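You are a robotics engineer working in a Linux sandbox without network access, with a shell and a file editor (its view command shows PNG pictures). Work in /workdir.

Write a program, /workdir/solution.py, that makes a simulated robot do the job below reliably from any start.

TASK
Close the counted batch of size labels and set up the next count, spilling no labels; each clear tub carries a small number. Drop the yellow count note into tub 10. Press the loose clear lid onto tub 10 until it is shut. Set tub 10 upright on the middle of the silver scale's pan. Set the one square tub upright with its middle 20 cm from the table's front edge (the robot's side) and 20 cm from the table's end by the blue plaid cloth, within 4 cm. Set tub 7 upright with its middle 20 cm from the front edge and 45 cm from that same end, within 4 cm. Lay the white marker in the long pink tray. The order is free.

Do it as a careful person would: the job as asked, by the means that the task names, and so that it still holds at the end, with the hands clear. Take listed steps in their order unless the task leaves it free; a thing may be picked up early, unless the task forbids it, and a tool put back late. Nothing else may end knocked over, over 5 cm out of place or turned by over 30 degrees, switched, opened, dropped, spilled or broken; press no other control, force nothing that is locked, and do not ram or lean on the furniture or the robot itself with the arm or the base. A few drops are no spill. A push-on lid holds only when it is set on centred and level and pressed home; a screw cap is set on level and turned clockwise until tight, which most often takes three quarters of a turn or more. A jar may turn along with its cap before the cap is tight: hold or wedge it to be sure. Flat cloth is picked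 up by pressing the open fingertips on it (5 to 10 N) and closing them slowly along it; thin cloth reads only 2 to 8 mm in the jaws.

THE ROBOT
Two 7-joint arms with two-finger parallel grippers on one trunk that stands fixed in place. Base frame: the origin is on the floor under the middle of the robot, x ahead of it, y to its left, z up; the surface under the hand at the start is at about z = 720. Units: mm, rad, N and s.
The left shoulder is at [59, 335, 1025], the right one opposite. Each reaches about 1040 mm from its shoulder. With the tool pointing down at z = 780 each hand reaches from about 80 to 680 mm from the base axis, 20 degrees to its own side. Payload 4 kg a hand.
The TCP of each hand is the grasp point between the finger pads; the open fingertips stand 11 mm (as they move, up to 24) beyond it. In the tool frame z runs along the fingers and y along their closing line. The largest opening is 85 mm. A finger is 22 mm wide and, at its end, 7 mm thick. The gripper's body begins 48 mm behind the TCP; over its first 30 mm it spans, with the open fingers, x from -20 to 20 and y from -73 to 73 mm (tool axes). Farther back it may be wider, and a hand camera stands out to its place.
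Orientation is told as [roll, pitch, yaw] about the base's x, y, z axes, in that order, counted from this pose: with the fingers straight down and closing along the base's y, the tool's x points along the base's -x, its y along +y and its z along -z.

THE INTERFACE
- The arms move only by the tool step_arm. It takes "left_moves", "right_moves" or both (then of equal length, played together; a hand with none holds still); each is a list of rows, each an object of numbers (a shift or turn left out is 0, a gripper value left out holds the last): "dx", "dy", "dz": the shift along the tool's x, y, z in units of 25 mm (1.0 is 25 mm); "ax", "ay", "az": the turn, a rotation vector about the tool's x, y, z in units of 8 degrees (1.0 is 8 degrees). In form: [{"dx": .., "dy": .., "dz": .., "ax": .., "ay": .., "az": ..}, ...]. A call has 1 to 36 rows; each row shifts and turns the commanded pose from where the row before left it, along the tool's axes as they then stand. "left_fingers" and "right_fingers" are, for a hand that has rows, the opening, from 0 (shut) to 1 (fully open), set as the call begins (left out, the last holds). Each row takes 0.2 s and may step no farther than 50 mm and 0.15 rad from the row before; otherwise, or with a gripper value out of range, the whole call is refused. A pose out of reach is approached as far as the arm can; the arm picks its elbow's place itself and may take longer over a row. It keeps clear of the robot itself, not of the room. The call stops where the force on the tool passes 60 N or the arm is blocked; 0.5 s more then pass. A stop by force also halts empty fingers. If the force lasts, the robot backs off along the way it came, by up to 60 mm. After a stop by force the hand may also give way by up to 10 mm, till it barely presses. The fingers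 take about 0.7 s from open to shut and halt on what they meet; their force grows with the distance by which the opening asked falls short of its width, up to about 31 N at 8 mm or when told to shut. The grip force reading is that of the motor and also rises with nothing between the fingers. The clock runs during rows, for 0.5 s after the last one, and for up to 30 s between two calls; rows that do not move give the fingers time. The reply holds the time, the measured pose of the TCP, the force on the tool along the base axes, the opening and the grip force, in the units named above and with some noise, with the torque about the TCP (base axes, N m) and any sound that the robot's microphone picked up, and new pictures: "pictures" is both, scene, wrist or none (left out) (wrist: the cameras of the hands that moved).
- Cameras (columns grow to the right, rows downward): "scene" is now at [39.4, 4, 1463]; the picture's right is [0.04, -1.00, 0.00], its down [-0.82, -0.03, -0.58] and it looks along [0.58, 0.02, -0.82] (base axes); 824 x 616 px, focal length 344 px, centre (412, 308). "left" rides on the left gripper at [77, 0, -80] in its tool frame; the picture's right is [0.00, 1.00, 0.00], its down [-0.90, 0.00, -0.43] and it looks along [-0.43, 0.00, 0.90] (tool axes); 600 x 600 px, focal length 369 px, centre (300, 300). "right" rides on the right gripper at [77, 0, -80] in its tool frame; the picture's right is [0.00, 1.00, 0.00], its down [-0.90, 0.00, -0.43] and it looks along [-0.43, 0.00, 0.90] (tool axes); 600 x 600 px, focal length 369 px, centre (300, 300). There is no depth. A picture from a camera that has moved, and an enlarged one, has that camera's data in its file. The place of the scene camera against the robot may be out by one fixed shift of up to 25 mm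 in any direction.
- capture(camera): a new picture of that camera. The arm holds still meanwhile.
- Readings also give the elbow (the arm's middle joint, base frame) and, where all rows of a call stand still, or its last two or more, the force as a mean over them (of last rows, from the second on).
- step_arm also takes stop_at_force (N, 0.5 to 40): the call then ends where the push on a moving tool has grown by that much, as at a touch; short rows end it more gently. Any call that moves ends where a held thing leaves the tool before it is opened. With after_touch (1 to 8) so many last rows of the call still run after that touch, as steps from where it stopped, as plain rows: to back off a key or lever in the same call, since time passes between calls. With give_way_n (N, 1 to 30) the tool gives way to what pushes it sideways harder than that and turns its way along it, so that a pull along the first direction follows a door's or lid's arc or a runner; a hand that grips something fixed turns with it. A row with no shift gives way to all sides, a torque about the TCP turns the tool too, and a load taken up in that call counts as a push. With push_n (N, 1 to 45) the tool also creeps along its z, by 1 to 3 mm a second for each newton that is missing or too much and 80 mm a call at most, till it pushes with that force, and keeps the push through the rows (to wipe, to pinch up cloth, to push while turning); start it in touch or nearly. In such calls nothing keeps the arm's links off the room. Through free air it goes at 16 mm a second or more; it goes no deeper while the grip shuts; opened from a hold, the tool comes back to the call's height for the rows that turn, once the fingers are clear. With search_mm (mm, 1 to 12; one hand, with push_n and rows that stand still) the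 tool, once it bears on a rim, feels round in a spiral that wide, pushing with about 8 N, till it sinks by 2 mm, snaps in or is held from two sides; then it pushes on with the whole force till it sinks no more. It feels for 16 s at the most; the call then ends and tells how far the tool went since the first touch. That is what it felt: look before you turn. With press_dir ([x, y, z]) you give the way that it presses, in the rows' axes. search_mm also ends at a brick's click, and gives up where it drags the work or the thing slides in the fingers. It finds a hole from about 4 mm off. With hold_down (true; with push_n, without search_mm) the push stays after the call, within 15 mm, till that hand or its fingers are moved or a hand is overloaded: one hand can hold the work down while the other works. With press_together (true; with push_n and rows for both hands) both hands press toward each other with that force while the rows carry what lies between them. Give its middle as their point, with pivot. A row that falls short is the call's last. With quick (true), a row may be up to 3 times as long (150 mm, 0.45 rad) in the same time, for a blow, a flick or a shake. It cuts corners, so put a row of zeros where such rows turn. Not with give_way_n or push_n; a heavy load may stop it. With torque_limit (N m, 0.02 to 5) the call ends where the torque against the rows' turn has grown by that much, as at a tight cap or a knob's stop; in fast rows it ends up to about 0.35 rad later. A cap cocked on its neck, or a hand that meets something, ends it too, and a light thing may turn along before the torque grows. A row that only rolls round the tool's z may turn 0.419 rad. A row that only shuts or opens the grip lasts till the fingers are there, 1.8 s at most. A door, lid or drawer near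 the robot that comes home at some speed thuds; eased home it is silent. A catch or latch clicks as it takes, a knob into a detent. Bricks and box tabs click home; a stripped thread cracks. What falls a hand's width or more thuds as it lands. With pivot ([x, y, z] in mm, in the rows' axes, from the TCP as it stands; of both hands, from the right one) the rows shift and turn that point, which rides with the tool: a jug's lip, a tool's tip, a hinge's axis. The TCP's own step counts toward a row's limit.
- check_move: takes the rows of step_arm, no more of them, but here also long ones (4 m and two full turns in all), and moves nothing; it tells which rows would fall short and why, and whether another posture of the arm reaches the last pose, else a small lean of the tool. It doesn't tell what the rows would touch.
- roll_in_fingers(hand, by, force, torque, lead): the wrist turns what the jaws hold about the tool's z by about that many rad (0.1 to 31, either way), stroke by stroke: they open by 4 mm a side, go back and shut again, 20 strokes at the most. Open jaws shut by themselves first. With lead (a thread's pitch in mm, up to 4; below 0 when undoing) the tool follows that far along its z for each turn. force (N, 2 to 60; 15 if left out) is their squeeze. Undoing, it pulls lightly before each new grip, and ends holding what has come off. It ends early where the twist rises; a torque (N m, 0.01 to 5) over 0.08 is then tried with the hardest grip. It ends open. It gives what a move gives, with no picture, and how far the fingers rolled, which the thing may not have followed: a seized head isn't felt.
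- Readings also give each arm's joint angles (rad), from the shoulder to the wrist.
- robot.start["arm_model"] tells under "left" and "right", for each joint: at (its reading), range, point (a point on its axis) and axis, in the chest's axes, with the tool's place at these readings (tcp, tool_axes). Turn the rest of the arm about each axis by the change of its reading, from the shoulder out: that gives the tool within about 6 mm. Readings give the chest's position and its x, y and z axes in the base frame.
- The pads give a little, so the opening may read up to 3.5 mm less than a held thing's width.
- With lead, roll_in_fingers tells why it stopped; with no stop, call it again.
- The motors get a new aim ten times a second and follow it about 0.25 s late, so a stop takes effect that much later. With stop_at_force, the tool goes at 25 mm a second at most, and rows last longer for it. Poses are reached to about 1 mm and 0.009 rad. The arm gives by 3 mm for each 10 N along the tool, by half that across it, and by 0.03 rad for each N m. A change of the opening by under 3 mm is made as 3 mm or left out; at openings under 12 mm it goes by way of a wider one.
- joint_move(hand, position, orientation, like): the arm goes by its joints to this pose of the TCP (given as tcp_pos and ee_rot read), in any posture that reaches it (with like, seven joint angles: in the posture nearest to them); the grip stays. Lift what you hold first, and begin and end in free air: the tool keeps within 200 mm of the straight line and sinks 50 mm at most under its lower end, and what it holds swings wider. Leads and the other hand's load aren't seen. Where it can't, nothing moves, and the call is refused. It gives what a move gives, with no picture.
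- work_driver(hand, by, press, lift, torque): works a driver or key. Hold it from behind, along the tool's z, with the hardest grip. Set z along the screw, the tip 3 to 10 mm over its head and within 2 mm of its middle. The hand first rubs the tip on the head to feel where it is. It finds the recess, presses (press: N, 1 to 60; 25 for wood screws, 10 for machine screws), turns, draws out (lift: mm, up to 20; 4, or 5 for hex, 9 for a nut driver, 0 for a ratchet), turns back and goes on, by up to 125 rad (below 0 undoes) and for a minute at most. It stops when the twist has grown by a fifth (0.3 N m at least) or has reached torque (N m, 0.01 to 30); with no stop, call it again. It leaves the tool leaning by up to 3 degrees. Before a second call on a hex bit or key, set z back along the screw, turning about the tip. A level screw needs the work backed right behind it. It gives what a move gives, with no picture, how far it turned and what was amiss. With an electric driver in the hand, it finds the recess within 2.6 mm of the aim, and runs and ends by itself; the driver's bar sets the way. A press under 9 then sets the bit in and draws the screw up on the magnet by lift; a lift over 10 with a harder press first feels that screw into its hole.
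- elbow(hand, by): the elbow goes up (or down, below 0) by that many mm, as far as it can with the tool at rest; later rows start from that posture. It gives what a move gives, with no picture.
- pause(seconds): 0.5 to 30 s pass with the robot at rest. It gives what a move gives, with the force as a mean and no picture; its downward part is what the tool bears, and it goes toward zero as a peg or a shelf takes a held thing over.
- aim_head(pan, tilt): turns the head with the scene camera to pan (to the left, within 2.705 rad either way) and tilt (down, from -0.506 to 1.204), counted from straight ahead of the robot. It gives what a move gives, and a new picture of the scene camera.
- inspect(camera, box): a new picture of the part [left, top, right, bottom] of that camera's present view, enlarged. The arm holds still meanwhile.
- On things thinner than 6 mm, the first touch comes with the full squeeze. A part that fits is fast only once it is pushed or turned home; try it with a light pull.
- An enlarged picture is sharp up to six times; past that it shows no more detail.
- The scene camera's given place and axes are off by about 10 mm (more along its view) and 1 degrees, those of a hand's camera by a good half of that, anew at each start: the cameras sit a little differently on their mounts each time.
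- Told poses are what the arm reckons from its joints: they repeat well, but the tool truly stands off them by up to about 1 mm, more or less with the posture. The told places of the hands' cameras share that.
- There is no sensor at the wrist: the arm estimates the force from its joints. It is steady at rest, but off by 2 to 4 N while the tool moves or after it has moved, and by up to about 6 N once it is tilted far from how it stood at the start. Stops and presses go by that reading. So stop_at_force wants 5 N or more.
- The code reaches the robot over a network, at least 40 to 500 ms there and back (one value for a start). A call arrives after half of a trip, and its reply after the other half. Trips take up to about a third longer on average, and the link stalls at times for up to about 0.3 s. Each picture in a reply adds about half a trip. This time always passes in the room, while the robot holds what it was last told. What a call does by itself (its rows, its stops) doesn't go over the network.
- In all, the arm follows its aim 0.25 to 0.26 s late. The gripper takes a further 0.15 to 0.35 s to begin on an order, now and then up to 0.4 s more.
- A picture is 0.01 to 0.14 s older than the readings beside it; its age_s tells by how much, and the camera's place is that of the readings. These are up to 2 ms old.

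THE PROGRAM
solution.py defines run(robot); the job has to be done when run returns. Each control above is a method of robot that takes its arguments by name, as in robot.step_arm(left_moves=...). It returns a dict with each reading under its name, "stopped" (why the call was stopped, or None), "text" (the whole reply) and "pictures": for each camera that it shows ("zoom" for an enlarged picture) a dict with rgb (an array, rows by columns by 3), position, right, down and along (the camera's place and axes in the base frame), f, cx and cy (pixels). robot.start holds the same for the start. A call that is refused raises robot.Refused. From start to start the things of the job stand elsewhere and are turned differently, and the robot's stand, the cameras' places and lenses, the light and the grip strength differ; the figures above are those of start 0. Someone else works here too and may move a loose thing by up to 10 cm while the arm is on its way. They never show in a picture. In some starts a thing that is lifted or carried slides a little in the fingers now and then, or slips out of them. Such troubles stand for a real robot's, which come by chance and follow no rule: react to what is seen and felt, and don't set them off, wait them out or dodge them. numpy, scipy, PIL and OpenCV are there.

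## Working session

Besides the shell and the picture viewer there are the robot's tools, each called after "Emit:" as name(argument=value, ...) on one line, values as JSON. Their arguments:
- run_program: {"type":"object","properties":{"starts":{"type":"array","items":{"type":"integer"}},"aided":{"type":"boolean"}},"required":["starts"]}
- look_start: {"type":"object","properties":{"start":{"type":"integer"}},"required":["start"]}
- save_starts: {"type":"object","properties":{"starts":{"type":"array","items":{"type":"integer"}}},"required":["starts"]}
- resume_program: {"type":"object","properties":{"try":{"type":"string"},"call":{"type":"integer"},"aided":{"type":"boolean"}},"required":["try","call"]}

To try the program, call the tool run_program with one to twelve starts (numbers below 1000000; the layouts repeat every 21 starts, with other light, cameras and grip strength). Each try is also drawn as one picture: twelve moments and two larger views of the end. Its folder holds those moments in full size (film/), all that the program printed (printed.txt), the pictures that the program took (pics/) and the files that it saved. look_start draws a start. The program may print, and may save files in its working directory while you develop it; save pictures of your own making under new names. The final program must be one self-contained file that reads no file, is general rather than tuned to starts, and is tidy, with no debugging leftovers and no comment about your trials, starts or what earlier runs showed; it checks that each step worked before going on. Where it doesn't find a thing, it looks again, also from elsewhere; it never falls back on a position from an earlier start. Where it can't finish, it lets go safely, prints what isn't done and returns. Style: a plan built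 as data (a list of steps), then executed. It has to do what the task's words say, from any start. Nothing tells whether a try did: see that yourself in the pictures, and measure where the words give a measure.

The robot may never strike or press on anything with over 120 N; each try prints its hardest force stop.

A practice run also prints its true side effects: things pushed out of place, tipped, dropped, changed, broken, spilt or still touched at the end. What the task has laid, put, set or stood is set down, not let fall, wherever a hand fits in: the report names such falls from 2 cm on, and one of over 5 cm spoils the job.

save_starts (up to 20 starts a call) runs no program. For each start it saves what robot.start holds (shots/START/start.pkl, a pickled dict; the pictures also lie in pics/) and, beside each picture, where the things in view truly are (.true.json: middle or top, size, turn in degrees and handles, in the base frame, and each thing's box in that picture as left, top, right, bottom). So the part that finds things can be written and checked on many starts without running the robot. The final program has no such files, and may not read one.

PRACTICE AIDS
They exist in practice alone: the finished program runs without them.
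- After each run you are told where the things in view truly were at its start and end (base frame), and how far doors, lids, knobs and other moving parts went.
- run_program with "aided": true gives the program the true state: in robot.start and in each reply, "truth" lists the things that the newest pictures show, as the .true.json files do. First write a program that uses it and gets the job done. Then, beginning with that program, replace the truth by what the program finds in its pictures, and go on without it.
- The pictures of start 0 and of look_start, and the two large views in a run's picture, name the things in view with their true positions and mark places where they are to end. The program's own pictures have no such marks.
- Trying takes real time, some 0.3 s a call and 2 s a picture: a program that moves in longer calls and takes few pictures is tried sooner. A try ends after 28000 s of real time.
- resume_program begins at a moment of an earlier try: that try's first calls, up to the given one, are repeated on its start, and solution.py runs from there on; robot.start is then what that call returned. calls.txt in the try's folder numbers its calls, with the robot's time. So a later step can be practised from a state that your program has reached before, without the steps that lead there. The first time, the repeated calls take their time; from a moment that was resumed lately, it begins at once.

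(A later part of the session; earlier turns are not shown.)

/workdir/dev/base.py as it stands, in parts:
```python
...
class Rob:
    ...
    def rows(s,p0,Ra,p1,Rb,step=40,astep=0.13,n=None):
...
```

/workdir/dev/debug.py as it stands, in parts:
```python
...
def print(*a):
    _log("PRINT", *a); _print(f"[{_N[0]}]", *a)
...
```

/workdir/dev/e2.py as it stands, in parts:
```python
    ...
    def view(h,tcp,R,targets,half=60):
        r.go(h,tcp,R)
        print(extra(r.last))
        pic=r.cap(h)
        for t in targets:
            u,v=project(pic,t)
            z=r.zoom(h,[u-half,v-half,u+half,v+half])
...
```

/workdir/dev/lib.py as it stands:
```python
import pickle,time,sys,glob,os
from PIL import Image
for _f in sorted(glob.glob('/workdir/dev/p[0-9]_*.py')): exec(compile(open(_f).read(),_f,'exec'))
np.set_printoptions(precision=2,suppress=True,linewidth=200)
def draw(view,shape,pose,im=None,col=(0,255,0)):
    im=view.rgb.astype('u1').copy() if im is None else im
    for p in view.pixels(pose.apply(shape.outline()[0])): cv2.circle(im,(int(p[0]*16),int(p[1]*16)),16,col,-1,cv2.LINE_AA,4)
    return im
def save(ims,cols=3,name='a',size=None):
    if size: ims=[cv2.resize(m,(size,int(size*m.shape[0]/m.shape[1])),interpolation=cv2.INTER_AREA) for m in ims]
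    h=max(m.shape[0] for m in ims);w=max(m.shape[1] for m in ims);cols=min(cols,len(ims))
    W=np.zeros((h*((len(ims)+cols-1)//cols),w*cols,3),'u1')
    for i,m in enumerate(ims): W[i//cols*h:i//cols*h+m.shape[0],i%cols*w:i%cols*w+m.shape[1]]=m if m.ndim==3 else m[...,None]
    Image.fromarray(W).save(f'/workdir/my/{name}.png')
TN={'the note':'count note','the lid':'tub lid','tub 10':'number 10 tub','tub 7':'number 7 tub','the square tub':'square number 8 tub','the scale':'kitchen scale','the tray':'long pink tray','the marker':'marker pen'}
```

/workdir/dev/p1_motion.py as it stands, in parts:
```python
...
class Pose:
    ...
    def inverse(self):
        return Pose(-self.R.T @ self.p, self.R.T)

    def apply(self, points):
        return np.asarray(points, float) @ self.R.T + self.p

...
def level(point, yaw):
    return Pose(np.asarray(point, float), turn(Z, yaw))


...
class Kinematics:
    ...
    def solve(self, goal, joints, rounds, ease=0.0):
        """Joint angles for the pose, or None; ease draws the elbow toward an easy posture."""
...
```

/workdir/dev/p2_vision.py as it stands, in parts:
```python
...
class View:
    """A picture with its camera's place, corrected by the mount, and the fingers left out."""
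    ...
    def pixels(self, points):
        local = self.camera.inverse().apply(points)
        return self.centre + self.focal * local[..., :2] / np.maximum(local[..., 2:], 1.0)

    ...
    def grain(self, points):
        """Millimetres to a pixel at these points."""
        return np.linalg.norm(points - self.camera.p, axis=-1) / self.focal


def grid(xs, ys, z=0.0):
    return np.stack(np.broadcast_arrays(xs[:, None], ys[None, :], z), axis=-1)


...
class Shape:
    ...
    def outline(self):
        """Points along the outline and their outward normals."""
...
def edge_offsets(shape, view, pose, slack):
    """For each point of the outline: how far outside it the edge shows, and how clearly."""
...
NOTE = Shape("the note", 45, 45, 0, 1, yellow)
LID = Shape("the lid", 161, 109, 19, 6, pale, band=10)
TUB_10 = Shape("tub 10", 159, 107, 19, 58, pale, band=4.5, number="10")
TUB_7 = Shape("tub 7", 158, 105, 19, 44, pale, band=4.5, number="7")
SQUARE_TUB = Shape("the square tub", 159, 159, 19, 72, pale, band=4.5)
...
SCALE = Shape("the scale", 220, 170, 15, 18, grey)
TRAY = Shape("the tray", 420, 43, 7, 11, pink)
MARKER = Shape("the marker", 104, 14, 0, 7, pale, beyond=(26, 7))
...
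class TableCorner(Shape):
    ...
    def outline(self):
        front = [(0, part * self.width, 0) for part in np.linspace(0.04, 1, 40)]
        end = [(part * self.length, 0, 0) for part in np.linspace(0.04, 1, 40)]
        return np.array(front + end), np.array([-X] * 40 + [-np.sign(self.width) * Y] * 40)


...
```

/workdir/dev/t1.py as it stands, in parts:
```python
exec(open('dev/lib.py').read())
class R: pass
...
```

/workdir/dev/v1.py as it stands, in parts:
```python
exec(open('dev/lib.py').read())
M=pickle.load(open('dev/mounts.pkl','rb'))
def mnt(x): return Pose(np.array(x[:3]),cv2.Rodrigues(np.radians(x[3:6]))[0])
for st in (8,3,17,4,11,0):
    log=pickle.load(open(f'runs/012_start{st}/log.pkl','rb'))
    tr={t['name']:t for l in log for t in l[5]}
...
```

View /workdir/runs/013_start8/film.png

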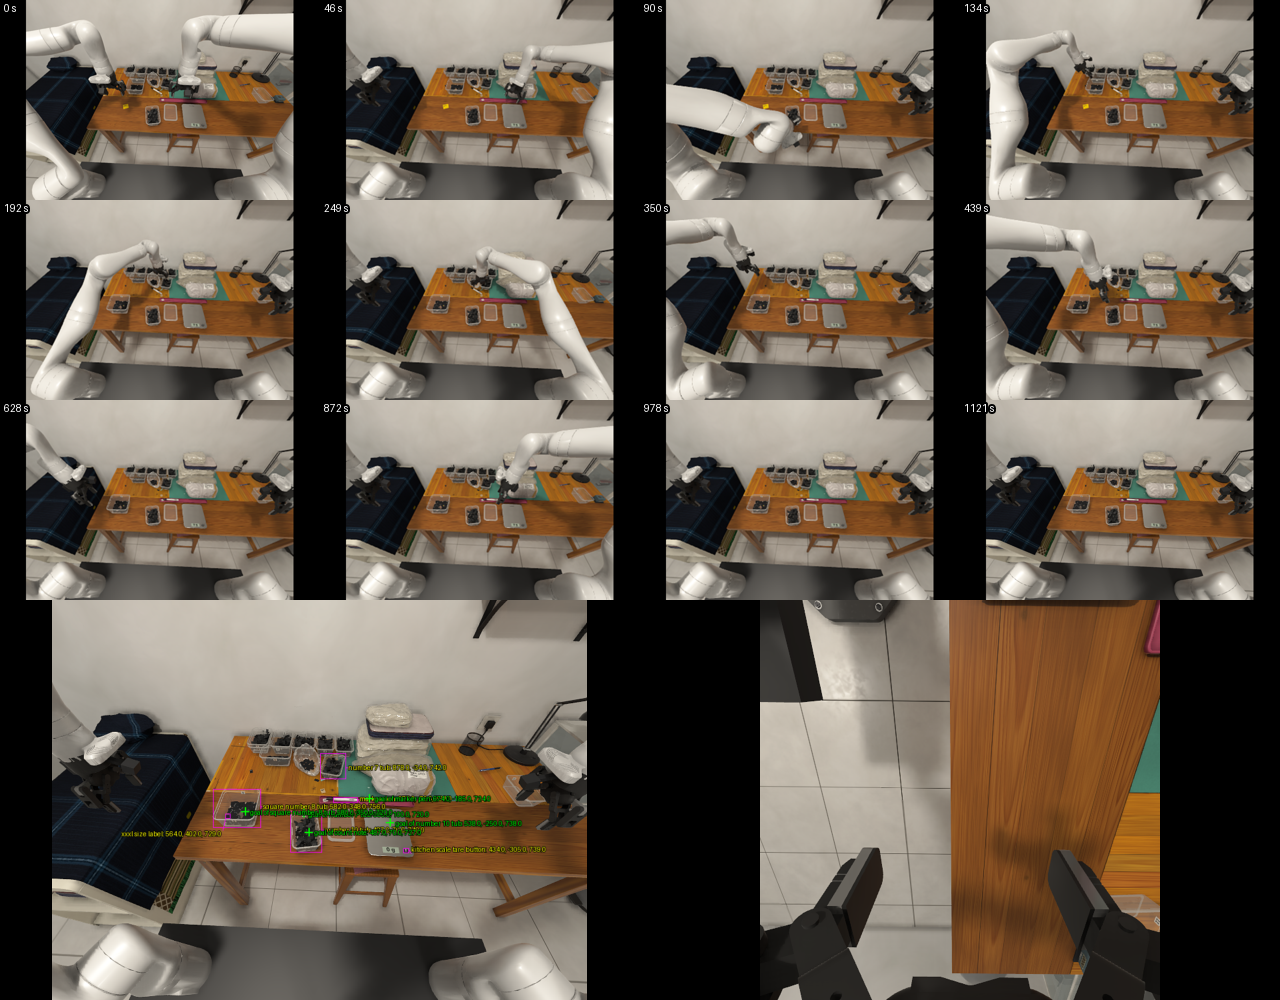

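```bash
cd /workdir; cat >> dev/lib.py <<'EOF'
def load(run):
    out={}
    for v in pickle.load(open(f'/workdir/runs/{run}/views.pkl','rb')):
        w=View(v['picture'],Pose(*v['mount']),v['tool'] and Pose(*v['tool']),v['opening']); w.rec=v; w.rgb=w.rgb; out.setdefault(v['n'],[]).append(w)
    return out
def recs(run): return pickle.load(open(f'/workdir/runs/{run}/views.pkl','rb'))
def mk(v): return View(v['picture'],Pose(*v['mount']),v['tool'] and Pose(*v['tool']),v['opening'])
def ortho(view,pose,hx,hy,k=3):
    P=pose.apply(grid(np.arange(hx,-hx,-1/k),np.arange(hy,-hy,-1/k))); px=view.pixels(P).astype('f4')
    return cv2.remap(view.rgb,px,None,cv2.INTER_CUBIC).clip(0,255).astype('u1')
def oline(im,shape,hx,hy,k=3):
    im=im.copy()
    for p in shape.outline()[0]: cv2.circle(im,(int((hy-p[1])*k*16),int((hx-p[0])*k*16)),14,(0,255,0),-1,cv2.LINE_AA,4)
    return im
EOF
cat > dev/dims.py <<'EOF'
exec(open('dev/lib.py').read())
def dims(shape,views,pose,far_only=True):
    for it in range(6):
        P,N=shape.outline(); rows=[];offs=[];ws=[]
        for v in views:
            o,s=edge_offsets(shape,v,pose,3.5 if it<2 else 2)
            ray=P-pose.inverse().apply(v.camera.p); k=np.sum(N*ray,1)/ray[:,2]
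            sense=N-np.outer(k,Z)
            dc=-(abs(N[:,0])+abs(N[:,1])-1)
            rows.append(np.c_[sense,np.cross(P,sense)[:,2]/100,abs(N[:,0])/2,abs(N[:,1])/2,dc]); offs.append(o)
            ws.append(np.clip(np.nan_to_num(s)/.25,0,1)/v.grain(pose.p)**2*((k<0.05)|(not far_only)))
        A,o,w=map(np.concatenate,(rows,offs,ws)); t=w
        for _ in range(10):
            x=np.linalg.solve((A.T*t)@A+0.05*np.eye(7),(A.T*t)@o); t=w/(1+((A@x-o)/0.6)**2)**2
        pose=pose@level(x[:3],np.degrees(x[3]/100)); shape=replace(shape,length=shape.length+x[4],width=shape.width+x[5],corner=max(0,shape.corner+x[6]) if shape.corner else 0)
    r=(A@x-o)[w>0]
    return f"L {shape.length:.1f} W {shape.width:.1f} r {shape.corner:.1f} z {pose.p[2]-720:.1f} pos {pose.p[:2]} mad {np.median(abs(r)):.2f}"
R=recs('013_start8')
V=[mk(v) for v in R if v['n']<=68 and v['tool']]; V2=[mk(v) for v in R if 109<v['n']<=134 and v['tool']]
pos={NOTE:((590,310),19),LID:((550,-70),0),TUB_10:((487,70),9),TUB_7:((878,-34),-11),SQUARE_TUB:((800,256),0),SCALE:((520,-250),0),TRAY:((675,-185),90),MARKER:((776,47),53)}
for sh,(c,y) in pos.items(): print(sh.name.ljust(15),dims(sh,V+(V2 if sh not in(NOTE,SQUARE_TUB) else []),level((*c,720+sh.height),y)))
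M=pickle.load(open('dev/mounts.pkl','rb'))
def mnt(x): return Pose(np.array(x[:3]),cv2.Rodrigues(np.radians(x[3:6]))[0])
for st in (4,11,3):
    log=pickle.load(open(f'runs/012_start{st}/log.pkl','rb')); tr={t['name']:t for l in log for t in l[5]}
    W=[View(l[2],mnt(M[st,l[1]]),Pose(l[3],l[4])) for l in log]
    for sh in (NOTE,LID,TUB_10,SCALE,TRAY):
        t=tr[TN[sh.name]]; print(st,sh.name.ljust(15),dims(sh,W,level((*t['centre'][:2],720+sh.height),19 if sh is NOTE else t['yaw']+90+90*(sh is TRAY))),t['centre'])
B={v['n']:v for v in R}
ims=[]
for n,sh,c,y,hx,hy,k in ((30,TUB_10,(486.3,69.5),9.4,90,65,4),(42,NOTE,(589.5,309),19.3,30,30,8),(63,SQUARE_TUB,(799,255),0,90,90,4)):
    ims.append(oline(ortho(mk(B[n]),level((*c,720+sh.height),y),hx,hy,k),sh,hx,hy,k))
save(ims,3)
ims=[oline(ortho(mk(B[n]),level((675,-185,731),90),225,32,4),TRAY,225,32,4).transpose(1,0,2) for n in (114,121,425)]
save(ims,1,'b')
EOF
python3 dev/dims.py
```

```text
the note        L 47.4 W 45.6 r 0.0 z 0.6 pos [589.68 309.12] mad 0.01
the lid         L 161.0 W 109.6 r 22.2 z 3.7 pos [549.14 -69.85] mad 0.20
tub 10          L 156.9 W 105.5 r 20.3 z 58.3 pos [486.44  69.59] mad 0.19
tub 7           L 149.3 W 100.9 r 21.4 z 47.7 pos [873.5  -33.06] mad 0.21
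the square tub  L 162.1 W 159.1 r 20.6 z 69.4 pos [800.17 255.31] mad 0.20
the scale       L 220.1 W 169.4 r 20.7 z 16.7 pos [ 520.38 -250.4 ] mad 0.19
the tray        L 416.3 W 45.2 r 7.0 z 9.0 pos [ 675.92 -185.14] mad 0.21
the marker      L 107.2 W 14.4 r 0.0 z 7.4 pos [776.83  48.28] mad 0.34
4 the note        L 48.1 W 46.0 r 0.0 z 1.5 pos [539.81 209.54] mad 0.20 [540.0, 210.0, 721.0]
4 the lid         L 161.7 W 109.9 r 21.9 z 3.8 pos [ 500.72 -170.44] mad 0.02 [500.0, -170.0, 723.0]
4 tub 10          L 158.5 W 106.7 r 20.5 z 56.8 pos [564.82   4.1 ] mad 0.20 [564.0, 5.0, 749.0]
4 the scale       L 219.9 W 170.0 r 20.3 z 16.5 pos [ 470.36 -349.65] mad 0.19 [470.0, -350.0, 729.0]
4 the tray        L 418.7 W 45.8 r 7.0 z 7.3 pos [ 626.07 -284.42] mad 0.19 [625.0, -285.0, 725.0]
11 the note        L 48.0 W 46.3 r 0.0 z 1.2 pos [540.12 259.39] mad 0.02 [540.0, 260.0, 721.0]
11 the lid         L 161.8 W 109.7 r 21.8 z 4.3 pos [ 499.64 -120.19] mad 0.01 [500.0, -120.0, 723.0]
11 tub 10          L 158.9 W 107.3 r 20.8 z 56.3 pos [481.43  58.88] mad 0.20 [482.0, 59.0, 749.0]
11 the scale       L 219.6 W 168.8 r 20.0 z 18.0 pos [ 470.19 -299.74] mad 0.20 [470.0, -300.0, 729.0]
11 the tray        L 418.5 W 45.1 r 7.0 z 8.7 pos [ 625.42 -233.63] mad 0.19 [625.0, -235.0, 725.0]
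3 the note        L 48.0 W 46.2 r 0.0 z 1.2 pos [489.95 309.16] mad 0.19 [490.0, 310.0, 721.0]
3 the lid         L 161.7 W 109.5 r 21.8 z 4.2 pos [450.61 -70.24] mad 0.19 [450.0, -70.0, 723.0]
3 tub 10          L 159.5 W 106.1 r 20.6 z 57.6 pos [377.75  96.66] mad 0.19 [378.0, 97.0, 749.0]
3 the scale       L 220.8 W 170.2 r 21.5 z 16.6 pos [ 420.67 -250.09] mad 0.20 [420.0, -250.0, 729.0]
3 the tray        L 421.7 W 46.3 r 7.0 z 7.0 pos [ 576.51 -184.77] mad 0.20 [575.0, -185.0, 725.0]
```

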